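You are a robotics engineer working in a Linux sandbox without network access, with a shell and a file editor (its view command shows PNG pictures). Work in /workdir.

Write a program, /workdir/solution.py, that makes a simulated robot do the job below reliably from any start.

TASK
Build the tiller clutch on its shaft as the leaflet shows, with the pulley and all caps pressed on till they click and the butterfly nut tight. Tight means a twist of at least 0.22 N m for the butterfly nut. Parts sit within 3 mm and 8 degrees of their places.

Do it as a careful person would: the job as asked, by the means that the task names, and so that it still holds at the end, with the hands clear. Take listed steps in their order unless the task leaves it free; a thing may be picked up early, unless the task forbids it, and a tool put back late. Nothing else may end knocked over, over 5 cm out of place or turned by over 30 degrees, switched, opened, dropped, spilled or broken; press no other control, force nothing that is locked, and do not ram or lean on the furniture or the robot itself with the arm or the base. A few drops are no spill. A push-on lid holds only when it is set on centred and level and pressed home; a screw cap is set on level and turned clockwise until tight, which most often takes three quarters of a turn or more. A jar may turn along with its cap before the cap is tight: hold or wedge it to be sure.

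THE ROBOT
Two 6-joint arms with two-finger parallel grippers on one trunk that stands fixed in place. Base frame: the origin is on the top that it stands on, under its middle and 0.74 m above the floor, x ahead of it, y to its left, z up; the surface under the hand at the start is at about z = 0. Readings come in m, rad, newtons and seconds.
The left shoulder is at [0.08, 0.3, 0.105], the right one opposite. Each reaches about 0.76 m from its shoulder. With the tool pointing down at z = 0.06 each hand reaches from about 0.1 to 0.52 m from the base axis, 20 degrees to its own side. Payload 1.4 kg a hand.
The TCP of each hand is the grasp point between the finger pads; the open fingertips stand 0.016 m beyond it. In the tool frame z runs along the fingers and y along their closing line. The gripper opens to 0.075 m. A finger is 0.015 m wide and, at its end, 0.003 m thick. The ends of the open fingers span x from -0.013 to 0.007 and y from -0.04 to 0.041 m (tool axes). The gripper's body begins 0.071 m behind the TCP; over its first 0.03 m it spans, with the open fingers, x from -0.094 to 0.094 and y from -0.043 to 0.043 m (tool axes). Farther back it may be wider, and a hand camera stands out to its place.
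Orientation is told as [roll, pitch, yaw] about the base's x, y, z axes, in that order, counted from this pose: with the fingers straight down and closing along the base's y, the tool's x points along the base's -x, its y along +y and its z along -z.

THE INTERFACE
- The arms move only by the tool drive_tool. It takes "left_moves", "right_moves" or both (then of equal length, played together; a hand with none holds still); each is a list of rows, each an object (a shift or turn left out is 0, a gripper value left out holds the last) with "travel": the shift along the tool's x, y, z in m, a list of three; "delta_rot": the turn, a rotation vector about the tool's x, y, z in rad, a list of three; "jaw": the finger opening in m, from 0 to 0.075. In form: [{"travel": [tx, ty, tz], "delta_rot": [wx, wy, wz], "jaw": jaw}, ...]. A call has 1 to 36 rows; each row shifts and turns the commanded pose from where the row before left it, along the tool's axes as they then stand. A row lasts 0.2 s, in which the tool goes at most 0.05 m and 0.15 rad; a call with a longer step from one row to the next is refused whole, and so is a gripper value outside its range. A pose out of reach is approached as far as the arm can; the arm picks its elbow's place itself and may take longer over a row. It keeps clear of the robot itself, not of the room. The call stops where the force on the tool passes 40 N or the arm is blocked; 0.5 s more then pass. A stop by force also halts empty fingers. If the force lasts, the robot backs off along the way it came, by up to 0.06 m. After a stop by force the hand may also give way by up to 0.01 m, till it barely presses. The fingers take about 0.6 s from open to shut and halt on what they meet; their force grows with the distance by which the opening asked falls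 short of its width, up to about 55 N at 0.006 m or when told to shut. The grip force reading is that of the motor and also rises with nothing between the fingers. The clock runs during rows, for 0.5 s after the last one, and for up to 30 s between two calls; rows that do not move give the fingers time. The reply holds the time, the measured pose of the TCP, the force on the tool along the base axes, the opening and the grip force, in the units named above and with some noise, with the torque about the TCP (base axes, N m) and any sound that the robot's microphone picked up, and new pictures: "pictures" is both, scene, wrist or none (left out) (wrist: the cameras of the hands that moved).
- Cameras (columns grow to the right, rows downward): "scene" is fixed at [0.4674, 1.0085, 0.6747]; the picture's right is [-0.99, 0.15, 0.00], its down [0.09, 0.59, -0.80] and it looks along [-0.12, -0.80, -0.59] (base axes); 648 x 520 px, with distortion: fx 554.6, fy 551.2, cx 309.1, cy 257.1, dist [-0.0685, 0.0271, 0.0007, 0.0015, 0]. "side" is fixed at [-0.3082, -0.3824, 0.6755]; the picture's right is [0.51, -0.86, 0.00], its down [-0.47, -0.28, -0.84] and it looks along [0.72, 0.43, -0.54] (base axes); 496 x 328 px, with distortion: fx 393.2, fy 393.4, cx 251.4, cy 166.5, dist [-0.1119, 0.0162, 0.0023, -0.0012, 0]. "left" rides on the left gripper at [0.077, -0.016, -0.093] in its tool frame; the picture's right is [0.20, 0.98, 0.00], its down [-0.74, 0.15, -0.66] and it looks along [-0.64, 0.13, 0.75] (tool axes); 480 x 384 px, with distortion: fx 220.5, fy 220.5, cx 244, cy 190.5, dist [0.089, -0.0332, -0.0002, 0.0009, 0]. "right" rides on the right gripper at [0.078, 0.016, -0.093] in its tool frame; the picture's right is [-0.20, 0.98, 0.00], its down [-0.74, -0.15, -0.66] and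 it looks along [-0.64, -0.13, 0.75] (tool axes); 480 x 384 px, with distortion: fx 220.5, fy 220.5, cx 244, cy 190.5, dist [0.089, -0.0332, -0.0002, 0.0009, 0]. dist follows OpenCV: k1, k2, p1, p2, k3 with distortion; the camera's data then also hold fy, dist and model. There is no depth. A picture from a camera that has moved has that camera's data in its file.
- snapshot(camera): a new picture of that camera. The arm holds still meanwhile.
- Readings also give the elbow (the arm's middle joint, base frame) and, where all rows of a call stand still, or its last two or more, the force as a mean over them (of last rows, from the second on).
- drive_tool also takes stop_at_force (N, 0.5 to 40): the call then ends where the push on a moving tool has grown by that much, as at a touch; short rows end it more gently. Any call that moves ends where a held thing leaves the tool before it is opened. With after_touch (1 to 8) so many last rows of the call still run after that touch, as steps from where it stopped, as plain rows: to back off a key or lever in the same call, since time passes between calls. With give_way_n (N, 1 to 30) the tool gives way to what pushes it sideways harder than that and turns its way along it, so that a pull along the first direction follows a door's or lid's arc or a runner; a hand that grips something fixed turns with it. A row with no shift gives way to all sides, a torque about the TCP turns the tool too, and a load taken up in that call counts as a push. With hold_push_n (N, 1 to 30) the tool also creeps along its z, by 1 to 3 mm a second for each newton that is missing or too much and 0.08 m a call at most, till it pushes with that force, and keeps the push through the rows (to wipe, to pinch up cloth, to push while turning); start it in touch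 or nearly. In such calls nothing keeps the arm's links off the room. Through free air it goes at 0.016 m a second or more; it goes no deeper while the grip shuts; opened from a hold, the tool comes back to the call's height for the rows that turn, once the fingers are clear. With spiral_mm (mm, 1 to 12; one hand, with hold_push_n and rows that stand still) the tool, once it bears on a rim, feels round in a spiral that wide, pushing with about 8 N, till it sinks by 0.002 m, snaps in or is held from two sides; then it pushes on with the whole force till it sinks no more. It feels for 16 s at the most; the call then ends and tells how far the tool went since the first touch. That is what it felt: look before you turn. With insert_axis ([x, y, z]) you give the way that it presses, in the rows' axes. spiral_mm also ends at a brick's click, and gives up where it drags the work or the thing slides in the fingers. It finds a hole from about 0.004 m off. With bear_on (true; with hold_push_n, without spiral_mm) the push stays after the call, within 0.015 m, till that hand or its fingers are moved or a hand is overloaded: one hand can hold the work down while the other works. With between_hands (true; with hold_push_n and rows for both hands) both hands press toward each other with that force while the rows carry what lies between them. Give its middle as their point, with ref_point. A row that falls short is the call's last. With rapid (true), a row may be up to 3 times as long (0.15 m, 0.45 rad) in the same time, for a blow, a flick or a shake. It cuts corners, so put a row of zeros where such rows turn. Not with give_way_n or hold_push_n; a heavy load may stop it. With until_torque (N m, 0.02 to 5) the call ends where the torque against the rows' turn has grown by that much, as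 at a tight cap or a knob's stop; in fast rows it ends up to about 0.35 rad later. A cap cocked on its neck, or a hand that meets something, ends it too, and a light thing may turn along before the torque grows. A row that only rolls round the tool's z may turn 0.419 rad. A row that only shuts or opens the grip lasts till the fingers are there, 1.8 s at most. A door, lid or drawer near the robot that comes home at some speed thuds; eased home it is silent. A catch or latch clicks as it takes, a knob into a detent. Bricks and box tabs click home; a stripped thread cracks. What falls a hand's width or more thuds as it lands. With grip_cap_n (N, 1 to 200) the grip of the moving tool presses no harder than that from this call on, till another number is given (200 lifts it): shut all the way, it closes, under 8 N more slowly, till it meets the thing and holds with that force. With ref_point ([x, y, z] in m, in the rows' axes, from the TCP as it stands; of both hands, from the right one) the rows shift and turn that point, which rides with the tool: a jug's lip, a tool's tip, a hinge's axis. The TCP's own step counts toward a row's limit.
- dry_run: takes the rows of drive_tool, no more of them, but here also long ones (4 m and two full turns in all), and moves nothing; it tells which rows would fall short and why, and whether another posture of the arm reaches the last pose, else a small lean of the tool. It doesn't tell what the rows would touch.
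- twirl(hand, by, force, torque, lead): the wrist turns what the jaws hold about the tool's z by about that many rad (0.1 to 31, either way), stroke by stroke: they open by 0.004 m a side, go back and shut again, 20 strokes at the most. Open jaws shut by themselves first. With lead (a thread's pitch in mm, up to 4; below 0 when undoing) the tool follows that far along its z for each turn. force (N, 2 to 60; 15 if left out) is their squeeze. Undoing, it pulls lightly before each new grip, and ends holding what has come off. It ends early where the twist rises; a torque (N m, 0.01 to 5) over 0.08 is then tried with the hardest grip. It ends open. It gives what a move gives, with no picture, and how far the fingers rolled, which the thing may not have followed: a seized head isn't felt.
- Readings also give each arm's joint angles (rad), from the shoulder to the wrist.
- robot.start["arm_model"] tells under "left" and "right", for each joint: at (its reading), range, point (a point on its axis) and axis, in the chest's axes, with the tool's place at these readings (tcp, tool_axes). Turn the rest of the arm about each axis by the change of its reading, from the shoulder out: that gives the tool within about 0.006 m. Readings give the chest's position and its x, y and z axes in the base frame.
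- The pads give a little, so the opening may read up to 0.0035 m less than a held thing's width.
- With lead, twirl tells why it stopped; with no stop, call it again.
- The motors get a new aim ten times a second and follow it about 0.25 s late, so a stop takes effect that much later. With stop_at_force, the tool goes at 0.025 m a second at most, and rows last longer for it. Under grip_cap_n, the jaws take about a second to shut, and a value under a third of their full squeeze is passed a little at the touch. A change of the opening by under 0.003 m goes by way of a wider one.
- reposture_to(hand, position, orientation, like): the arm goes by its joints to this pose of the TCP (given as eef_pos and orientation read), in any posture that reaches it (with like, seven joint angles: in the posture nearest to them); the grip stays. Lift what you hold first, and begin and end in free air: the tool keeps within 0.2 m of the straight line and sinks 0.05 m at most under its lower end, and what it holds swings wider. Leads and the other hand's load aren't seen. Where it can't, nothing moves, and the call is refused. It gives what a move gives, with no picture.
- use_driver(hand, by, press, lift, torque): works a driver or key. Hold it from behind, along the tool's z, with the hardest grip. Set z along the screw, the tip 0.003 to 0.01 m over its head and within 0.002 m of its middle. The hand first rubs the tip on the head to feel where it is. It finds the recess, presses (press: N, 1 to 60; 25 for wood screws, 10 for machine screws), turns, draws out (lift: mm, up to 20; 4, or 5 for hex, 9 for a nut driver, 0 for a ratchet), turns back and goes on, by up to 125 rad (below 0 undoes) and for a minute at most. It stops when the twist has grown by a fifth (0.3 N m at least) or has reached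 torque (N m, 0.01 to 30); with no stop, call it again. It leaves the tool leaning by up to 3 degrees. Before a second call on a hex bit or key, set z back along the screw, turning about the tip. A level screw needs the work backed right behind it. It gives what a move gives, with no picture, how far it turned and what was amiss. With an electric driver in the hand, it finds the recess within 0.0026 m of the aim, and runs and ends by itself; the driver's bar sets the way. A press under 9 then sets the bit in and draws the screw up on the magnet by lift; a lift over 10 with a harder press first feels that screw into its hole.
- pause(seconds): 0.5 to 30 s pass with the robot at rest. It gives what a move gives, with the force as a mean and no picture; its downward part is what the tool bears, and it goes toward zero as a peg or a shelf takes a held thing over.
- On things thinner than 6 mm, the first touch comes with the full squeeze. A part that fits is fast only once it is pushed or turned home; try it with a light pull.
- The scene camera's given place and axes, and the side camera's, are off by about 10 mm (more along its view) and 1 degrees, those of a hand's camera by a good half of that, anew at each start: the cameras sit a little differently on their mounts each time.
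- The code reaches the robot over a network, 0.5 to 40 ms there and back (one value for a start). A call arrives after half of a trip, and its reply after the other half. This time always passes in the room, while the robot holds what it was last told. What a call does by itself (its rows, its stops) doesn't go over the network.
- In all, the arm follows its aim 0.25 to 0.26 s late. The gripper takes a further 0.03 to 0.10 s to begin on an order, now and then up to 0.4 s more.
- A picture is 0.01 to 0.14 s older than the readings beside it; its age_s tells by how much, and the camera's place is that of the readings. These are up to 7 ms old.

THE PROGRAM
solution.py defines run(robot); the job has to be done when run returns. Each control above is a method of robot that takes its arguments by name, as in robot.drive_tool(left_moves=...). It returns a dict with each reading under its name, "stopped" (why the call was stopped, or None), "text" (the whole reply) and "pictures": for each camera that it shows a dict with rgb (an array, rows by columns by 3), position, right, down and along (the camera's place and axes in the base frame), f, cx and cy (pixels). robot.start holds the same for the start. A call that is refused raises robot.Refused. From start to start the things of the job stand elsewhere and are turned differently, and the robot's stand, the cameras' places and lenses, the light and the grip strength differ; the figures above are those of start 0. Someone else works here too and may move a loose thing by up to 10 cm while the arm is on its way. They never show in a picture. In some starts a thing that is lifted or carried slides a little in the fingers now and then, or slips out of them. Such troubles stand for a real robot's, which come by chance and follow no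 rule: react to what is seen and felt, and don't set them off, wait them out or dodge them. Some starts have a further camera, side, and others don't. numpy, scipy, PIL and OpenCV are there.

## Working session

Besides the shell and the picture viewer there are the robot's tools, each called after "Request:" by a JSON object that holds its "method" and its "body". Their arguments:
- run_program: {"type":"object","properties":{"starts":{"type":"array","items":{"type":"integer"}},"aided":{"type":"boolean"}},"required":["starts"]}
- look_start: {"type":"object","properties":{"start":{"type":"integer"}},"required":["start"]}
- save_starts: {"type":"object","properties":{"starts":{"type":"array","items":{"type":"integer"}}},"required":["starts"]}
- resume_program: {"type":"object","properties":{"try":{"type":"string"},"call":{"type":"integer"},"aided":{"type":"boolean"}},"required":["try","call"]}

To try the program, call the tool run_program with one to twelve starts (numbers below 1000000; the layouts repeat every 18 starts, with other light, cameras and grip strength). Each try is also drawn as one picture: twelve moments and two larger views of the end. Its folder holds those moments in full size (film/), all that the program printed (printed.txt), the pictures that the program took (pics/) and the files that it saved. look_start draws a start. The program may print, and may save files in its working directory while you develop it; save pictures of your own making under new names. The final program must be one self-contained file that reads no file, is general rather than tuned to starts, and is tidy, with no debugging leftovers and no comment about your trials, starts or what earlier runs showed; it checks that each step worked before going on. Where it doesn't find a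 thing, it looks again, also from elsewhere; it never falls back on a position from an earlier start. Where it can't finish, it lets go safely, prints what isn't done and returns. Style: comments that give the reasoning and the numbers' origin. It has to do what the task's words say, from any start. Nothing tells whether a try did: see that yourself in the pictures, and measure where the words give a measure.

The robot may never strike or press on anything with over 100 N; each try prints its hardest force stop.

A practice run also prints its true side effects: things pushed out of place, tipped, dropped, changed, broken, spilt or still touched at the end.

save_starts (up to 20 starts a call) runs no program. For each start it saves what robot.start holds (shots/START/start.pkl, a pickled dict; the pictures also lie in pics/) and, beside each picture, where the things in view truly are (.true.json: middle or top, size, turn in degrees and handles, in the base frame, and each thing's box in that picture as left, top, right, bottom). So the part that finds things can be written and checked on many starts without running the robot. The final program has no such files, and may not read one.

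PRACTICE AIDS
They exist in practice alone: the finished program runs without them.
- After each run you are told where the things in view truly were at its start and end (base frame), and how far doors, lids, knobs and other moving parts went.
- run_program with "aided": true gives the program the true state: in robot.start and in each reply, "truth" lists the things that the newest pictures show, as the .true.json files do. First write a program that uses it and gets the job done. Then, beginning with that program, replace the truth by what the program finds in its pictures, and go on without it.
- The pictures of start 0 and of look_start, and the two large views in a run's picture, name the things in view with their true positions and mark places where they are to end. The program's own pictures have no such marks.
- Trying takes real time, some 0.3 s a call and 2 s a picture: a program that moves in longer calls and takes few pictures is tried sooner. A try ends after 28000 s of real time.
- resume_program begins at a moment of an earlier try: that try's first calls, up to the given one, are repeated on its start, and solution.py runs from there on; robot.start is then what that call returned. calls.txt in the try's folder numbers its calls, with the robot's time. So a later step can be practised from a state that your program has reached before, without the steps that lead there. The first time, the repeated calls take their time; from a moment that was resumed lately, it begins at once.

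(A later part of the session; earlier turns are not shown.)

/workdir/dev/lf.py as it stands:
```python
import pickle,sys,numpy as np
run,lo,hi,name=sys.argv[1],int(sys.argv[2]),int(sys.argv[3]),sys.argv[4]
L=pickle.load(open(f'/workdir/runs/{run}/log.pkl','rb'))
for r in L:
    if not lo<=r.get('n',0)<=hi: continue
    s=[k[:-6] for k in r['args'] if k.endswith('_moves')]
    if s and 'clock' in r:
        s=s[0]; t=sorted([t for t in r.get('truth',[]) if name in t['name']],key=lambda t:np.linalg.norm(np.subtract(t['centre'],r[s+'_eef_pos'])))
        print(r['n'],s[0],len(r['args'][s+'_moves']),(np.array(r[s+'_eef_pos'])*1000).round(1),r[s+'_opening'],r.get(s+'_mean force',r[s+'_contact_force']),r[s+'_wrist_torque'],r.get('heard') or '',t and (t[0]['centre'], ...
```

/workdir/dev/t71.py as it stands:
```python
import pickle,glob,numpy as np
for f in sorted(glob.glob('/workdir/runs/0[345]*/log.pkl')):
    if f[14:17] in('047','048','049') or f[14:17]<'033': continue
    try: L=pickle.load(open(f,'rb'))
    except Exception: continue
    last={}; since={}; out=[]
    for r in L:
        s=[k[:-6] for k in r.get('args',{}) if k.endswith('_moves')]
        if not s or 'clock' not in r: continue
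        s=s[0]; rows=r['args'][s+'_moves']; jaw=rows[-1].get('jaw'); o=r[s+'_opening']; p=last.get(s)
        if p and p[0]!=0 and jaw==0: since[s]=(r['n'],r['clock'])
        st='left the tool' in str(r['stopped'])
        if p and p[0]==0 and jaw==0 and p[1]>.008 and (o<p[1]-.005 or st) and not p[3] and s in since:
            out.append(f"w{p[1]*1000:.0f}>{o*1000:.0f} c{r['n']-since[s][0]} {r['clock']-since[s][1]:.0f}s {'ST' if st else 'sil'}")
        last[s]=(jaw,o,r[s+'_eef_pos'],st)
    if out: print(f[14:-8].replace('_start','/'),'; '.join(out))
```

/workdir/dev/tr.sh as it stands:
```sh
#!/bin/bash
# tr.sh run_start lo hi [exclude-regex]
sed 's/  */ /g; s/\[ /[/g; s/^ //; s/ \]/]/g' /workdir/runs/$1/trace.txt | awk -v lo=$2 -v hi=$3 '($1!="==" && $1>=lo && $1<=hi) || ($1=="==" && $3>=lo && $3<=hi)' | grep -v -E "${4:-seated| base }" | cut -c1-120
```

Request:
{"method": "run_program", "body": {"starts": [124,125,126,127,128,129,130,131,132,133,134,135]}}

```text
start 124: the program ran to its end; ended at 859 s after 461 calls; force stops 0; side effects: none; picture: runs/053_start124/film.png
truly, at the start (base frame, m): clutch shoe middle [0.23, 0.133, 0.007], turned 92.0 degrees; clutch shoe middle [0.129, 0.145, 0.007], turned -39.0 degrees; clutch shoe middle [0.129, 0.026, 0.007], turned -97.0 degrees; thrust washer middle [0.275, 0.002, 0.023], turned -47.0 degrees; bearing sleeve middle [0.41, -0.047, 0.014], turned 39.0 degrees; clutch drum middle [0.62, -0.389, 0.025], turned -59.0 degrees; top washer middle [0.313, -0.039, 0.023], turned -47.0 degrees; pin cap middle [0.215, -0.25, 0.005], turned -99.0 degrees; pin cap middle [0.14, -0.18, 0.005], turned 54.0 degrees; pin cap middle [0.385, 0.089, 0.005], turned 50.0 degrees; belt pulley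 middle [0.555, -0.134, 0.009], turned -179.0 degrees; butterfly nut middle [0.532, -0.324, 0.011], turned -16.0 degrees; thread cap middle [0.455, -0.281, 0.007], turned -130.0 degrees; washer peg board middle [0.294, -0.018, 0.014], turned -47.0 degrees; clutch leaflet middle [0.571, 0.094, 0.133], turned -43.0 degrees
truly, at the end (base frame, m): clutch shoe middle [0.42, -0.163, 0.052], turned 20.0 degrees; clutch shoe middle [0.37, -0.154, 0.052], turned 140.0 degrees; clutch shoe middle [0.388, -0.202, 0.052], turned -99.0 degrees; thrust washer middle [0.393, -0.173, 0.067], turned -118.0 degrees; bearing sleeve middle [0.392, -0.173, 0.083], turned 28.0 degrees; clutch drum middle [0.392, -0.174, 0.071], turned -38.0 degrees; top washer middle [0.393, -0.173, 0.098], turned -69.0 degrees; pin cap middle [0.369, -0.197, 0.063], turned 45.0 degrees; belt pulley middle [0.392, -0.174, 0.081], turned -144.0 degrees; butterfly nut middle [0.392, -0.173, 0.11], turned -92.0 degrees; thread cap middle [0.392, -0.173, 0.122], turned -67.0 degrees
DONE clicks 5

start 125: the program ran to its end; ended at 976 s after 518 calls; force stops 0; side effects: none; picture: runs/053_start125/film.png
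truly, at the start (base frame, m): clutch shoe middle [0.436, 0.183, 0.007], turned 2.0 degrees; clutch shoe middle [0.455, -0.056, 0.007], turned 90.0 degrees; clutch shoe middle [0.408, -0.143, 0.007], turned -149.0 degrees; thrust washer middle [0.252, 0.147, 0.023], turned 36.0 degrees; bearing sleeve middle [0.238, 0.026, 0.014], turned 91.0 degrees; clutch drum middle [0.539, 0.111, 0.025], turned 25.0 degrees; top washer middle [0.298, 0.181, 0.023], turned 36.0 degrees; pin cap middle [0.175, -0.014, 0.005], turned -52.0 degrees; pin cap middle [0.17, 0.296, 0.005], turned 83.0 degrees; pin cap middle [0.206, -0.174, 0.005], turned 132.0 degrees; belt pulley middle [0.679, 0.112, 0.009], turned 79.0 degrees; butterfly nut middle [0.582, -0.127, 0.011], turned 168.0 degrees; thread cap middle [0.645, -0.147, 0.007], turned 162.0 degrees; washer peg board middle [0.275, 0.164, 0.014], turned 36.0 degrees; clutch leaflet middle [0.423, 0.368, 0.133], turned 0.0 degrees
truly, at the end (base frame, m): clutch shoe middle [0.417, 0.031, 0.052], turned -54.0 degrees; clutch shoe middle [0.412, 0.082, 0.052], turned 64.0 degrees; clutch shoe middle [0.371, 0.052, 0.052], turned -174.0 degrees; thrust washer middle [0.4, 0.055, 0.067], turned 69.0 degrees; bearing sleeve middle [0.4, 0.055, 0.083], turned 101.0 degrees; clutch drum middle [0.399, 0.055, 0.071], turned 10.0 degrees; top washer middle [0.399, 0.055, 0.098], turned 28.0 degrees; belt pulley middle [0.399, 0.055, 0.081], turned 66.0 degrees; butterfly nut middle [0.4, 0.055, 0.11], turned 116.0 degrees; thread cap middle [0.4, 0.055, 0.122], turned -155.0 degrees; clutch leaflet middle [0.423, 0.368, 0.133], turned 0.0 degrees; washer peg board middle [0.275, 0.164, 0.014], turned 36.0 degrees
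194 pin cap has slid in the fingers.
DONE clicks 5

start 126: the program ran to its end; ended at 807 s after 439 calls; force stops 0; side effects: none; picture: runs/053_start126/film.png
truly, at the start (base frame, m): clutch shoe middle [0.228, 0.119, 0.007], turned 10.0 degrees; clutch shoe middle [0.301, 0.343, 0.007], turned 174.0 degrees; clutch shoe middle [0.548, 0.53, 0.007], turned 116.0 degrees; thrust washer middle [0.64, 0.325, 0.023], turned -156.0 degrees; bearing sleeve middle [0.486, 0.332, 0.014], turned -54.0 degrees; clutch drum middle [0.288, 0.031, 0.025], turned 44.0 degrees; top washer middle [0.589, 0.302, 0.023], turned -156.0 degrees; pin cap middle [0.476, 0.106, 0.005], turned -154.0 degrees; pin cap middle [0.397, -0.01, 0.005], turned 56.0 degrees; pin cap middle [0.516, 0.22, 0.005], turned 112.0 degrees; belt pulley middle [0.359, -0.108, 0.009], turned -26.0 degrees; butterfly nut middle [0.261, 0.202, 0.011], turned -66.0 degrees; thread cap middle [0.17, -0.077, 0.007], turned 132.0 degrees; washer peg board middle [0.614, 0.313, 0.014], turned -156.0 degrees; clutch leaflet middle [0.667, 0.038, 0.133], turned -125.0 degrees
truly, at the end (base frame, m): clutch shoe middle [0.411, 0.196, 0.052], turned 50.0 degrees; clutch shoe middle [0.363, 0.178, 0.052], turned 171.0 degrees; clutch shoe middle [0.403, 0.146, 0.052], turned -70.0 degrees; thrust washer middle [0.393, 0.173, 0.067], turned 150.0 degrees; bearing sleeve middle [0.393, 0.173, 0.083], turned -77.0 degrees; clutch drum middle [0.393, 0.173, 0.071], turned 72.0 degrees; top washer middle [0.392, 0.174, 0.098], turned -175.0 degrees; pin cap middle [0.384, 0.141, 0.063], turned 144.0 degrees; pin cap middle [0.424, 0.182, 0.063], turned 95.0 degrees; pin cap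 middle [0.369, 0.197, 0.063], turned 83.0 degrees; belt pulley middle [0.393, 0.173, 0.081], turned 14.0 degrees; butterfly nut middle [0.392, 0.173, 0.11], turned -41.0 degrees; thread cap middle [0.392, 0.173, 0.122], turned 178.0 degrees
20 Leaving out a look, as the right arm finds no clear way.
20 Leaving out a look, as the right arm finds no clear way.
20 Leaving out a look, as the right arm finds no clear way.
20 Leaving out a look, as the right arm finds no clear way.
20 Leaving out a look, as the right arm finds no clear way.
20 Leaving out a look, as the right arm finds no clear way.
20 Leaving out a look, as the right arm finds no clear way.
20 Leaving out a look, as the right arm finds no clear way.
251 pulley is no longer there.
DONE clicks 5

start 127: the program ran to its end; ended at 1143 s after 573 calls; force stops 0; side effects: none; picture: runs/053_start127/film.png
truly, at the start (base frame, m): clutch shoe middle [0.375, 0.142, 0.007], turned -49.0 degrees; clutch shoe middle [0.138, -0.01, 0.007], turned 151.0 degrees; clutch shoe middle [0.089, -0.118, 0.007], turned 13.0 degrees; thrust washer middle [0.147, 0.075, 0.023], turned 0.0 degrees; bearing sleeve middle [0.742, 0.019, 0.014], turned 156.0 degrees; clutch drum middle [0.572, -0.158, 0.025], turned 153.0 degrees; top washer middle [0.203, 0.076, 0.023], turned 0.0 degrees; pin cap middle [0.521, 0.125, 0.005], turned -118.0 degrees; pin cap middle [0.079, 0.1, 0.005], turned -161.0 degrees; pin cap middle [0.226, 0.02, 0.005], turned -106.0 degrees; belt pulley middle [0.455, -0.099, 0.009], turned 109.0 degrees; butterfly nut middle [0.333, -0.113, 0.011], turned -77.0 degrees; thread cap middle [0.635, 0.156, 0.007], turned 98.0 degrees; clutch leaflet middle [0.387,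 0.332, 0.133], turned -6.0 degrees; washer peg board middle [0.175, 0.076, 0.014], turned 0.0 degrees
truly, at the end (base frame, m): clutch shoe middle [0.417, -0.019, 0.052], turned -55.0 degrees; clutch shoe middle [0.412, 0.032, 0.052], turned 65.0 degrees; thrust washer middle [0.4, 0.005, 0.067], turned -53.0 degrees; bearing sleeve middle [0.4, 0.005, 0.083], turned 157.0 degrees; clutch drum middle [0.399, 0.005, 0.071], turned 168.0 degrees; top washer middle [0.4, 0.006, 0.098], turned 86.0 degrees; belt pulley middle [0.399, 0.005, 0.081], turned 56.0 degrees; butterfly nut middle [0.4, 0.005, 0.11], turned 149.0 degrees; thread cap middle [0.4, 0.005, 0.122], turned 80.0 degrees; clutch leaflet middle [0.387, 0.332, 0.133], turned -6.0 degrees; washer peg board middle [0.174, 0.075, 0.014], turned 0.0 degrees
2 Leaving out a look, as the left arm finds no clear way.
2 Leaving out a look, as the left arm finds no clear way.
2 Leaving out a look, as the left arm finds no clear way.
2 Leaving out a look, as the left arm finds no clear way.
179 pin cap has slid in the fingers.
180 Recovering by other means, as the right arm can't reach there.
213 pin cap lies differently than it seemed.
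389 Leaving out a look, as no camera gets there.
DONE clicks 5

start 128: the program ran to its end; ended at 824 s after 388 calls; force stops 0; side effects: none; picture: runs/053_start128/film.png
truly, at the start (base frame, m): clutch shoe middle [0.231, -0.186, 0.007], turned -136.0 degrees; clutch shoe middle [0.095, -0.044, 0.007], turned 162.0 degrees; clutch shoe middle [0.269, -0.006, 0.007], turned 125.0 degrees; thrust washer middle [0.328, 0.064, 0.023], turned -52.0 degrees; bearing sleeve middle [0.416, -0.021, 0.014], turned 75.0 degrees; clutch drum middle [0.59, -0.27, 0.025], turned 120.0 degrees; top washer middle [0.363, 0.02, 0.023], turned -52.0 degrees; pin cap middle [0.356, -0.284, 0.005], turned 175.0 degrees; pin cap middle [0.515, -0.201, 0.005], turned -161.0 degrees; pin cap middle [0.228, -0.06, 0.005], turned -6.0 degrees; belt pulley middle [0.469, -0.361, 0.009], turned 134.0 degrees; butterfly nut middle [0.334, -0.061, 0.011], turned 19.0 degrees; thread cap middle [0.658, -0.391, 0.007], turned 101.0 degrees; washer peg board middle [0.345, 0.042, 0.014], turned -52.0 degrees; clutch leaflet middle [0.586, 0.035, 0.133], turned -49.0 degrees
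truly, at the end (base frame, m): clutch shoe middle [0.388, -0.202, 0.052], turned -100.0 degrees; clutch shoe middle [0.369, -0.155, 0.052], turned 139.0 degrees; clutch shoe middle [0.42, -0.163, 0.052], turned 21.0 degrees; thrust washer middle [0.328, 0.064, 0.023], turned -52.0 degrees; bearing sleeve middle [0.416, -0.021, 0.014], turned 75.0 degrees; clutch drum middle [0.59, -0.27, 0.025], turned 120.0 degrees; top washer middle [0.363, 0.02, 0.023], turned -52.0 degrees; pin cap middle [0.384, -0.141, 0.063], turned -111.0 degrees; pin cap middle [0.424, -0.182, 0.063], turned -177.0 degrees; belt pulley middle [0.469, -0.361, 0.009], turned 134.0 degrees; butterfly nut middle [0.334, -0.061, 0.011], turned 19.0 degrees; thread cap middle [0.658, -0.391, 0.007], turned 101.0 degrees; washer peg board middle [0.345, 0.042, 0.014], turned -52.0 degrees; clutch leaflet middle [0.586, 0.035, 0.133], turned -49.0 degrees
159 pin cap has slipped out of the fingers.
174 pin cap has slid in the fingers.
373 Leaving out a look, as no camera gets there.
388 GAVE UP no pin cap is to be seen

start 129: the program ran to its end; ended at 986 s after 486 calls; force stops 0; side effects: none; picture: runs/053_start129/film.png
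truly, at the start (base frame, m): clutch shoe middle [0.101, -0.014, 0.007], turned -163.0 degrees; clutch shoe middle [0.405, 0.096, 0.007], turned -41.0 degrees; clutch shoe middle [0.517, -0.245, 0.007], turned 20.0 degrees; thrust washer middle [0.463, 0.01, 0.023], turned -87.0 degrees; bearing sleeve middle [0.167, -0.031, 0.014], turned -104.0 degrees; clutch drum middle [0.325, -0.364, 0.025], turned 142.0 degrees; top washer middle [0.466, -0.046, 0.023], turned -87.0 degrees; pin cap middle [0.209, 0.03, 0.005], turned -73.0 degrees; pin cap middle [0.442, -0.112, 0.005], turned 177.0 degrees; pin cap middle [0.343, -0.037, 0.005], turned 31.0 degrees; belt pulley middle [0.337, -0.59, 0.009], turned 49.0 degrees; butterfly nut middle [0.169, -0.354, 0.011], turned 168.0 degrees; thread cap middle [0.302, -0.483, 0.007], turned 125.0 degrees; washer peg board middle [0.464, -0.018, 0.014], turned -87.0 degrees; clutch leaflet middle [0.676, -0.132, 0.133], turned -88.0 degrees
truly, at the end (base frame, m): clutch shoe middle [0.331, -0.217, 0.052], turned -145.0 degrees; clutch shoe middle [0.352, -0.171, 0.052], turned 95.0 degrees; clutch shoe middle [0.382, -0.212, 0.052], turned -25.0 degrees; thrust washer middle [0.355, -0.2, 0.067], turned -135.0 degrees; bearing sleeve middle [0.355, -0.2, 0.083], turned -145.0 degrees; clutch drum middle [0.354, -0.2, 0.071], turned 155.0 degrees; top washer middle [0.355, -0.2, 0.098], turned -91.0 degrees; pin cap middle [0.371, -0.171, 0.063], turned -105.0 degrees; pin cap middle [0.322, -0.2, 0.063], turned 158.0 degrees; pin cap middle [0.371, -0.229, 0.063], turned -29.0 degrees; belt pulley middle [0.354, -0.2, 0.081], turned 119.0 degrees; butterfly nut middle [0.355, -0.2, 0.11], turned 81.0 degrees;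 thread cap middle [0.355, -0.2, 0.122], turned -143.0 degrees
60 shoe is no longer there.
131 shoe has slipped out of the fingers.
143 shoe lies differently than it seemed.
144 Looking again, as no hand gets at the shoe where it seems to lie.
DONE clicks 5

start 130: the program ran to its end; ended at 1464 s after 532 calls; force stops 0; side effects: none; picture: runs/053_start130/film.png
truly, at the start (base frame, m): clutch shoe middle [0.284, 0.216, 0.007], turned 61.0 degrees; clutch shoe middle [0.144, 0.291, 0.007], turned 177.0 degrees; clutch shoe middle [0.341, 0.36, 0.007], turned 178.0 degrees; thrust washer middle [0.399, 0.248, 0.023], turned -94.0 degrees; bearing sleeve middle [0.223, 0.157, 0.014], turned -23.0 degrees; clutch drum middle [0.327, -0.175, 0.025], turned -142.0 degrees; top washer middle [0.395, 0.193, 0.023], turned -94.0 degrees; pin cap middle [0.385, 0.353, 0.005], turned 172.0 degrees; pin cap middle [0.468, 0.221, 0.005], turned -34.0 degrees; pin cap middle [0.381, -0.058, 0.005], turned -39.0 degrees; belt pulley middle [0.389, -0.35, 0.009], turned -102.0 degrees; butterfly nut middle [0.188, -0.102, 0.011], turned -80.0 degrees; thread cap middle [0.216, -0.324, 0.007], turned -164.0 degrees; washer peg board middle [0.397, 0.22, 0.014], turned -94.0 degrees; clutch leaflet middle [0.609, 0.08, 0.133], turned -92.0 degrees
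truly, at the end (base frame, m): clutch shoe middle [0.332, 0.038, 0.052], turned -24.0 degrees; clutch shoe middle [0.302, 0.08, 0.052], turned 95.0 degrees; clutch shoe middle [0.281, 0.033, 0.052], turned -145.0 degrees; thrust washer middle [0.4, 0.249, 0.023], turned -92.0 degrees; bearing sleeve middle [0.223, 0.157, 0.014], turned -23.0 degrees; clutch drum middle [0.327, -0.175, 0.025], turned -142.0 degrees; top washer middle [0.391, 0.191, 0.024], turned -79.0 degrees; pin cap middle [0.308, 0.033, 0.058], turned 98.0 degrees; pin cap middle [0.321, 0.021, 0.063], turned -76.0 degrees; pin cap middle [0.321, 0.079, 0.063], turned -43.0 degrees; belt pulley middle [0.389, -0.35, 0.009], turned -102.0 degrees; butterfly nut middle [0.188, -0.102, 0.011], turned -80.0 degrees; thread cap middle [0.216, -0.324, 0.007], turned -164.0 degrees; clutch leaflet middle [0.609, 0.08, 0.133], turned -92.0 degrees; washer peg board middle [0.399, 0.221, 0.014], turned -92.0 degrees
86 Looking again, as no hand gets at the shoe where it seems to lie.
128 Looking again, as no hand gets at the shoe where it seems to lie.
145 fingers didn't get the shoe.
221 shoe needs another grip than it seemed.
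222 Looking again, as no hand gets at the shoe where it seems to lie.
318 pin cap has slipped out of the fingers.
532 GAVE UP no pin cap is to be seen

start 131: the program ran to its end; ended at 943 s after 501 calls; force stops 0; side effects: none; picture: runs/053_start131/film.png
truly, at the start (base frame, m): clutch shoe middle [0.217, -0.166, 0.007], turned 25.0 degrees; clutch shoe middle [0.334, 0.085, 0.007], turned 13.0 degrees; clutch shoe middle [0.311, -0.067, 0.007], turned -156.0 degrees; thrust washer middle [0.46, -0.072, 0.023], turned -78.0 degrees; bearing sleeve middle [0.39, -0.36, 0.014], turned 20.0 degrees; clutch drum middle [0.222, -0.355, 0.025], turned 92.0 degrees; top washer middle [0.472, -0.127, 0.023], turned -78.0 degrees; pin cap middle [0.402, -0.067, 0.005], turned -4.0 degrees; pin cap middle [0.148, -0.016, 0.005], turned -89.0 degrees; belt pulley middle [0.477, -0.26, 0.009], turned 85.0 degrees; butterfly nut middle [0.538, -0.422, 0.011], turned 8.0 degrees; thread cap middle [0.191, -0.486, 0.007], turned -91.0 degrees; washer peg board middle [0.466, -0.1, 0.014], turned -78.0 degrees; clutch leaflet middle [0.631, -0.106, 0.133], turned -88.0 degrees
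truly, at the end (base frame, m): clutch shoe middle [0.382, -0.212, 0.052], turned -24.0 degrees; clutch shoe middle [0.352, -0.17, 0.052], turned 95.0 degrees; clutch shoe middle [0.331, -0.217, 0.052], turned -145.0 degrees; thrust washer middle [0.355, -0.2, 0.067], turned -55.0 degrees; bearing sleeve middle [0.355, -0.2, 0.083], turned -119.0 degrees; clutch drum middle [0.355, -0.2, 0.071], turned 161.0 degrees; top washer middle [0.354, -0.2, 0.098], turned 40.0 degrees; pin cap middle [0.322, -0.2, 0.063], turned -12.0 degrees; pin cap middle [0.371, -0.171, 0.063], turned -139.0 degrees; belt pulley middle [0.355, -0.2, 0.081], turned 82.0 degrees; butterfly nut middle [0.355, -0.2, 0.11], turned -43.0 degrees; thread cap middle [0.355, -0.2, 0.122], turned -51.0 degrees
218 bearing sleeve has slipped out of the fingers.
246 bearing sleeve lies differently than it seemed.
DONE clicks 5

start 132: the program ran to its end; ended at 841 s after 428 calls; force stops 0; side effects: none; picture: runs/053_start132/film.png
truly, at the start (base frame, m): clutch shoe middle [0.4, -0.097, 0.007], turned 90.0 degrees; clutch shoe middle [0.436, 0.342, 0.007], turned 26.0 degrees; clutch shoe middle [0.225, 0.24, 0.007], turned -42.0 degrees; thrust washer middle [0.442, 0.255, 0.023], turned -93.0 degrees; bearing sleeve middle [0.085, -0.096, 0.014], turned 52.0 degrees; clutch drum middle [0.14, 0.098, 0.025], turned 76.0 degrees; top washer middle [0.439, 0.199, 0.023], turned -93.0 degrees; pin cap middle [0.374, 0.132, 0.005], turned -10.0 degrees; pin cap middle [0.335, 0.172, 0.005], turned 174.0 degrees; pin cap middle [0.195, 0.393, 0.005], turned 120.0 degrees; belt pulley middle [0.242, -0.101, 0.009], turned 86.0 degrees; butterfly nut middle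 [0.325, -0.152, 0.011], turned -45.0 degrees; thread cap middle [0.347, -0.303, 0.007], turned -48.0 degrees; washer peg board middle [0.44, 0.227, 0.014], turned -93.0 degrees; clutch leaflet middle [0.596, 0.104, 0.133], turned -88.0 degrees
truly, at the end (base frame, m): clutch shoe middle [0.302, 0.08, 0.052], turned 95.0 degrees; clutch shoe middle [0.332, 0.038, 0.052], turned -25.0 degrees; clutch shoe middle [0.281, 0.032, 0.052], turned -145.0 degrees; thrust washer middle [0.305, 0.05, 0.067], turned -147.0 degrees; bearing sleeve middle [0.305, 0.05, 0.083], turned 88.0 degrees; clutch drum middle [0.304, 0.05, 0.071], turned 86.0 degrees; top washer middle [0.305, 0.05, 0.098], turned -129.0 degrees; pin cap middle [0.321, 0.079, 0.063], turned 61.0 degrees; belt pulley middle [0.304, 0.05, 0.081], turned 115.0 degrees; butterfly nut middle [0.305, 0.05, 0.11], turned -62.0 degrees; thread cap middle [0.305, 0.05, 0.122], turned 43.0 degrees; washer peg board middle [0.44, 0.227, 0.014], turned -93.0 degrees
DONE clicks 5

start 133: the program ran to its end; ended at 1432 s after 565 calls; force stops 0; side effects: none; picture: runs/053_start133/film.png
truly, at the start (base frame, m): clutch shoe middle [0.185, 0.115, 0.007], turned -62.0 degrees; clutch shoe middle [0.458, -0.057, 0.007], turned -168.0 degrees; clutch shoe middle [0.219, -0.187, 0.007], turned 150.0 degrees; thrust washer middle [0.256, 0.064, 0.023], turned -32.0 degrees; bearing sleeve middle [0.597, -0.162, 0.014], turned -72.0 degrees; clutch drum middle [0.533, -0.254, 0.025], turned -44.0 degrees; top washer middle [0.303, 0.034, 0.023], turned -32.0 degrees; pin cap middle [0.26, -0.225, 0.005], turned -99.0 degrees; pin cap middle [0.175, -0.147, 0.005], turned -164.0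 degrees; pin cap middle [0.413, 0.029, 0.005], turned -105.0 degrees; belt pulley middle [0.696, -0.284, 0.009], turned 58.0 degrees; butterfly nut middle [0.32, -0.329, 0.011], turned 63.0 degrees; thread cap middle [0.535, -0.394, 0.007], turned 176.0 degrees; washer peg board middle [0.279, 0.049, 0.014], turned -32.0 degrees; clutch leaflet middle [0.62, 0.026, 0.133], turned -47.0 degrees
truly, at the end (base frame, m): clutch shoe middle [0.37, -0.154, 0.052], turned 140.0 degrees; clutch shoe middle [0.388, -0.202, 0.052], turned -99.0 degrees; clutch shoe middle [0.42, -0.163, 0.052], turned 21.0 degrees; thrust washer middle [0.256, 0.064, 0.023], turned -32.0 degrees; bearing sleeve middle [0.597, -0.162, 0.014], turned -72.0 degrees; clutch drum middle [0.533, -0.254, 0.025], turned -44.0 degrees; top washer middle [0.303, 0.034, 0.023], turned -32.0 degrees; pin cap middle [0.404, -0.187, 0.062], turned -98.0 degrees; pin cap middle [0.384, -0.141, 0.063], turned -90.0 degrees; pin cap middle [0.424, -0.182, 0.063], turned -151.0 degrees; belt pulley middle [0.696, -0.284, 0.009], turned 58.0 degrees; butterfly nut middle [0.32, -0.329, 0.011], turned 63.0 degrees; thread cap middle [0.535, -0.394, 0.007], turned 176.0 degrees; washer peg board middle [0.279, 0.049, 0.014], turned -32.0 degrees; clutch leaflet middle [0.62, 0.026, 0.133], turned -47.0 degrees
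167 shoe is no longer there.
221 shoe doesn't show where it was.
289 shoe doesn't show where it was.
360 pin cap has slipped out of the fingers.
565 GAVE UP no pin cap is to be seen

start 134: the program ran to its end; ended at 1814 s after 857 calls; force stops 0; side effects: none; picture: runs/053_start134/film.png
truly, at the start (base frame, m): clutch shoe middle [0.14, 0.036, 0.007], turned -129.0 degrees; clutch shoe middle [0.33, -0.022, 0.007], turned 41.0 degrees; clutch shoe middle [0.194, -0.179, 0.007], turned -154.0 degrees; thrust washer middle [0.261, 0.138, 0.023], turned -19.0 degrees; bearing sleeve middle [0.413, 0.199, 0.014], turned -31.0 degrees; clutch drum middle [0.664, 0.156, 0.025], turned 144.0 degrees; top washer middle [0.314, 0.12, 0.023], turned -19.0 degrees; pin cap middle [0.5, -0.124, 0.005], turned 72.0 degrees; pin cap middle [0.394, -0.007, 0.005], turned -170.0 degrees; pin cap middle [0.394, 0.116, 0.005], turned -34.0 degrees; belt pulley middle [0.695, 0.03, 0.009], turned -119.0 degrees; butterfly nut middle [0.538, 0.174, 0.011], turned 93.0 degrees; thread cap middle [0.465, -0.097, 0.007], turned -79.0 degrees; clutch leaflet middle [0.473, 0.358, 0.133], turned -2.0 degrees; washer peg board middle [0.288, 0.129, 0.014], turned -19.0 degrees
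truly, at the end (base frame, m): clutch shoe middle [0.517, 0.031, 0.052], turned -56.0 degrees; clutch shoe middle [0.471, 0.052, 0.052], turned -176.0 degrees; clutch shoe middle [0.512, 0.082, 0.052], turned 65.0 degrees; thrust washer middle [0.261, 0.138, 0.023], turned -19.0 degrees; bearing sleeve middle [0.413, 0.199, 0.014], turned -31.0 degrees; clutch drum middle [0.664, 0.156, 0.025], turned 144.0 degrees; top washer middle [0.314, 0.12, 0.023], turned -19.0 degrees; pin cap middle [0.5, 0.022, 0.063], turned 94.0 degrees; pin cap middle [0.529, 0.056, 0.062], turned -72.0 degrees; pin cap middle [0.471, 0.071, 0.063], turned -42.0 degrees; belt pulley middle [0.695, 0.03, 0.009], turned -119.0 degrees; butterfly nut middle [0.538, 0.174, 0.011], turned 93.0 degrees; thread cap middle [0.465, -0.097, 0.007], turned -79.0 degrees; clutch leaflet middle [0.473, 0.358, 0.133], turned -2.0 degrees; washer peg board middle [0.288, 0.129, 0.014], turned -19.0 degrees
52 left arm didn't get through (stopped in row 5 (left hand): the held thing left the tool; t
62 right arm didn't get through (out of reach).
145 right arm can't get there.
164 right arm can't get there.
181 right arm can't get there.
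279 pin cap has slipped out of the fingers.
280 Recovering by other means, as the left arm can't reach there.
317 Looking again, as no hand gets at the pin cap where it seems to lie.
360 pin cap doesn't show where it was.
411 pin cap doesn't show where it was.
577 pin cap is no longer there.
680 pin cap doesn't show where it was.
693 pin cap doesn't show where it was.
857 GAVE UP no pin cap is to be seen

start 135: the program ran to its end; ended at 916 s after 487 calls; force stops 0; side effects: none; picture: runs/053_start135/film.png
truly, at the start (base frame, m): clutch shoe middle [0.445, 0.168, 0.007], turned 20.0 degrees; clutch shoe middle [0.125, -0.173, 0.007], turned -156.0 degrees; clutch shoe middle [0.189, 0.11, 0.007], turned -78.0 degrees; thrust washer middle [0.251, 0.033, 0.023], turned -43.0 degrees; bearing sleeve middle [0.266, -0.14, 0.014], turned -63.0 degrees; clutch drum middle [0.571, -0.268, 0.025], turned 173.0 degrees; top washer middle [0.292, -0.006, 0.023], turned -43.0 degrees; pin cap middle [0.497, -0.111, 0.005], turned 105.0 degrees; pin cap middle [0.4, -0.036, 0.005], turned 112.0 degrees; pin cap middle [0.227, -0.243, 0.005], turned 80.0 degrees; belt pulley middle [0.433, -0.406, 0.009], turned 80.0 degrees; butterfly nut middle [0.361, -0.07, 0.011], turned 57.0 degrees; thread cap middle [0.545, -0.112, 0.007], turned -48.0 degrees; washer peg board middle [0.271, 0.014, 0.014], turned -43.0 degrees; clutch leaflet middle [0.667, -0.03, 0.133], turned -46.0 degrees
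truly, at the end (base frame, m): clutch shoe middle [0.419, -0.163, 0.052], turned 20.0 degrees; clutch shoe middle [0.37, -0.154, 0.052], turned 140.0 degrees; clutch shoe middle [0.388, -0.202, 0.052], turned -99.0 degrees; thrust washer middle [0.393, -0.173, 0.067], turned -119.0 degrees; bearing sleeve middle [0.393, -0.173, 0.083], turned -80.0 degrees; clutch drum middle [0.393, -0.173, 0.071], turned -175.0 degrees; top washer middle [0.393, -0.173, 0.098], turned -63.0 degrees; pin cap middle [0.369, -0.197, 0.063], turned 147.0 degrees; pin cap middle [0.424, -0.182, 0.063], turned 78.0 degrees; pin cap middle [0.384, -0.141, 0.063], turned 154.0 degrees; belt pulley middle [0.393, -0.173, 0.081], turned 111.0 degrees; butterfly nut middle [0.392, -0.173, 0.11], turned -87.0 degrees; thread cap middle [0.392, -0.173, 0.122], turned 16.0 degrees
121 shoe is no longer there.
DONE clicks 5
```

```bash
cd /workdir/dev; for a in "128 140 180" "130 296 320" "133 340 362" "134 258 282"; do set -- $a; echo "## $1"; bash tr.sh 053_start$1 $2 $3 XX | cut -c1-90; done; sed -i "s/f\[14:17\]<'033'/f[14:17]<'053'/" t71.py; python3 t71.py
```

```text
## 128
140 regrip [2.2 0.1 -0.2] 0.0 
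147 regrip [1.6 5.5 -1.9] 0.0 
154 regrip [0.7 15.7 -1.9] 0.0 
159 ! Trying again, as the pin cap has slipped out of the fingers.
161 plan pin cap right 3.9 0.3 [0.35 -0.29] 
165 confirm [0.3 0.6 0. 0. 0. 1.8] 1.0 
168 closed [1.4 0.3 0.7] 0.0126 
170 grip [0.1 -0.1 -1. -0. 0. -0.] 0.91 
170 wide [-0.3 -0.1 -0.9 -0. 2.9 -0.] 0.93 
173 grip [0. 0. 0. 0. 0. 0.] 0.0 
173 wide [1.1 0.1 -8.6 0. 1.5 0.] 0.85 
174 ! Trying again, as the pin cap has slid in the fingers.
179 down [0.4 -0.1 -1.1] [-0.4 0.3 0.7] 
## 130
299 regrip [2.3 0.3 -3.1] 0.0 
306 regrip [2.9 9.6 -3.] 0.0 
313 regrip [3.2 15. -3.4] 0.0 
318 ! Trying again, as the pin cap has slipped out of the fingers.
320 plan pin cap right 3.0 0.3 [0.38 -0.06] 
## 133
341 regrip [1.9 0.2 -3.4] 0.0 
348 regrip [3. 9.1 -2.2] 0.0 
355 regrip [1.8 13.2 -2.5] 0.0 
360 ! Trying again, as the pin cap has slipped out of the fingers.
362 plan pin cap right 3.9 0.0 [0.17 -0.15] 
## 134
260 regrip [-5.7 -0.6 1.4] 0.0065 
267 regrip [-3.9 -0.5 -1.1] 0.0065 
274 regrip [-3.9 -1.1 -2.8] 0.0065 
279 ! Trying again, as the pin cap has slipped out of the fingers.
280 ! Recovering by other means, as the left arm can't reach there.
280 plan pin cap right 4.2 0.6 [0.5 -0.12] 
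053/124 w36>21 c1 1s ST
053/125 w36>16 c1 5s sil
053/126 w38>27 c1 2s ST
053/127 w24>17 c1 7s sil; w25>17 c1 6s sil; w23>13 c1 5s sil; w13>3 c2 7s sil; w23>17 c1 6s sil
053/129 w18>0 c4 7s sil
053/131 w19>0 c3 4s ST; w36>22 c1 1s ST; w36>22 c1 2s ST; w36>25 c1 1s ST
053/132 w37>25 c1 1s ST
053/134 w63>0 c1 2s ST
053/135 w38>25 c1 2s ST
```

```bash
cd /workdir/dev && for a in "128 118 140" "130 275 299" "133 318 341" "134 232 260"; do set -- $a; echo "## $1"; bash tr.sh 053_start$1 $2 $3 XX | cut -c1-70; done; python3 lf.py 053_start128 128 141 'pin cap'; python3 lf.py 053_start130 288 299 'pin cap' | cut -c1-70
```

```text
## 128
== ck 119 pin cap 253
119 plan pin cap right 2.8 0.2 [0.23 -0.06] 
123 confirm [0.6 0.5 0. 0. 0. 0.3] 0.98 
126 closed [1.5 0.3 0.9] 0.0129 
128 grip [0.4 -0.1 -1.2 -0. 0. -0.] 0.85 
128 wide [0.2 -0.1 -1.4 -0. 3.6 -0.] 0.89 
131 grip [0.2 0. -0.2 0. 0. 0.] 0.85 
131 wide [-0.6 -0.1 -0. -0. 7.1 -0.] 0.89 
131 base [0.1 1.1 -0.4 -0.1 0. 0.3] 0.47 
133 fed [-0.8 0.4 4.3] [0.6 1. 7.5] 
140 regrip [2.2 0.1 -0.2] 0.0 
## 130
== ck 277 pin cap 949
277 plan pin cap left 2.8 0.2 [0.38 0.35] 
282 confirm [-0.8 0.8 0. 0. 0. 1.1] 0.97 
285 closed [0.8 -0.2 0.3] 0.0129 
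287 grip [1. 0. -0.9 0. 0. 0.] 0.88 
287 wide [1.3 0.1 -1.4 -0. 2.1 0.] 0.9 
290 grip [0.1 0.1 -0.2 0. 0. 0.] 0.87 
290 wide [2.8 0.1 -12.5 -0. 4.3 0.] 0.43 
290 base [1. 1.2 -1.3 0. 0. 0.2] 0.55 
292 fed [0.8 1.2 4.9] [0.3 0.7 5.2] 
299 regrip [2.3 0.3 -3.1] 0.0 
## 133
== ck 320 pin cap 972
320 plan pin cap right 2.7 0.1 [0.26 -0.23] 
324 confirm [-1.6 0.4 0. 0. 0. -0.1] 0.94 
327 closed [1.5 0. 1.2] 0.0128 
329 grip [0.6 -0.1 -1. -0. 0. -0.] 0.89 
329 wide [0.7 -0.1 -1.3 -0. 2.8 -0.] 0.92 
332 grip [0.1 -0.1 -0.1 -0. 0. -0.] 0.85 
332 wide [-0. -0.1 -0.2 -0. 2.3 -0.] 0.86 
332 base [1.2 1. -0.6 0. -0.2 0.1] 0.52 
334 fed [-0.8 0.5 4.3] [-0.1 0.2 7.] 
341 regrip [1.9 0.2 -3.4] 0.0 
## 134
== ck 233 pin cap 421
233 plan pin cap left 4.0 0.4 [0.39 -0.01] 
237 confirm [0.3 -1.4 0. 0. 0. -0.5] 1.02 
241 closed [0.1 1. -0.2] 0.0127 
243 grip [-0.8 0.1 -1.1 0. -0. -0.] 0.83 
243 wide [-0.7 0.1 -0.2 0. -4.7 -0.] 0.89 
247 grip [-0.6 -0.1 -0.4 -0. -0. 0.] 0.69 
247 wide [-0.8 -0.3 -13.1 -0. 1.4 0.] 0.45 
247 base [-1.7 1.7 1.3 0.1 0.1 -0.3] 0.7 
253 fed [-1.9 -0.3 4.6] [2.2 0.8 4.7] 
260 regrip [-5.7 -0.6 1.4] 0.0065 
129 r 13 [ 422.4 -185.4  107.9] 0.0129 [-0.1, 0.0, 0.1] [0.0, 0.0, -0.01]  []
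130 r 4 [ 421.1 -186.1   99.5] 0.0129 [1.6, -0.4, 0.7] [0.0, 0.02, -0.03]  []
132 r 4 [ 419.5 -181.    84.2] 0.0129 [-0.1, -0.3, -0.2] [0.0, 0.03, -0.01]  []
133 r 4 [ 420.  -183.1   80.6] 0.0129 [0.6, 1.0, 7.5] [0.0, -0.01, 0.01]  []
134 r 4 [ 419.5 -182.6   80.1] 0.0129 [-0.08, -0.17, 9.09] [-0.02, -0.06, -0.01]  []
135 r 4 [ 419.4 -182.5   79.3] 0.0129 [0.18, -0.01, 16.02] [-0.07, -0.1, -0.01]  []
136 r 4 [ 419.  -182.1   78.8] 0.0129 [-0.89, -0.71, 20.45] [-0.02, -0.17, 0.01]  []
137 r 7 [ 420.  -181.5   80.6] 0.0129 [-0.5, -0.6, 4.52] [-0.02, -0.04, -0.02]  []
138 r 3 [ 419.4 -181.6   79.9] 0.0219 [-0.05, -0.12, 1.3] [-0.01, 0.01, 0.01]  []
139 r 2 [ 419.4 -181.5   80. ] 0.0219 [-0.6, -0.4, -0.4] [-0.03, -0.02, 0.02]  []
140 r 3 [ 419.5 -181.4   80.1] 0.0 [0.16, -0.03, -0.69] [-0.01, 0.01, 0.05]  []
141 r 5 [ 417.5 -182.2   78.4] 0.0 [1.23, -0.11, 10.41] [0.01, -0.02, -0.02]  []
288 l 15 [321.6  31.7 110. ] 0.0129 [-0.2, -0.3, -0.2] [0.02, 0.01, -0
289 l 4 [322.1  31.3 100.9] 0.0129 [0.4, -1.3, 0.8] [0.02, -0.01, 0.02
291 l 4 [325.   35.3  86.3] 0.0129 [0.4, -0.9, 0.4] [-0.01, 0.03, -0.0
292 l 4 [323.8  33.4  82.5] 0.0129 [0.3, 0.7, 5.2] [0.0, -0.01, -0.02]
293 l 4 [323.9  34.2  81.9] 0.0129 [0.08, 0.07, 9.24] [-0.06, 0.0, -0.
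294 l 4 [323.9  34.3  81.5] 0.0129 [0.59, 0.25, 17.19] [-0.09, -0.05, 
295 l 4 [323.5  34.2  81. ] 0.0129 [-0.14, 0.66, 21.28] [-0.13, -0.02,
296 l 7 [324.3  33.6  82.4] 0.0129 [0.24, 0.08, 5.16] [-0.03, -0.02, 0
297 l 3 [323.6  34.4  81.4] 0.0219 [0.05, 0.06, 1.2] [-0.01, 0.0, -0.0
298 l 2 [323.3  34.6  85. ] 0.0219 [0.7, -0.4, -0.3] [0.0, 0.03, 0.0] 
299 l 3 [324.   35.   84.6] 0.0 [0.67, -0.6, -0.01] [0.02, 0.03, -0.01
```

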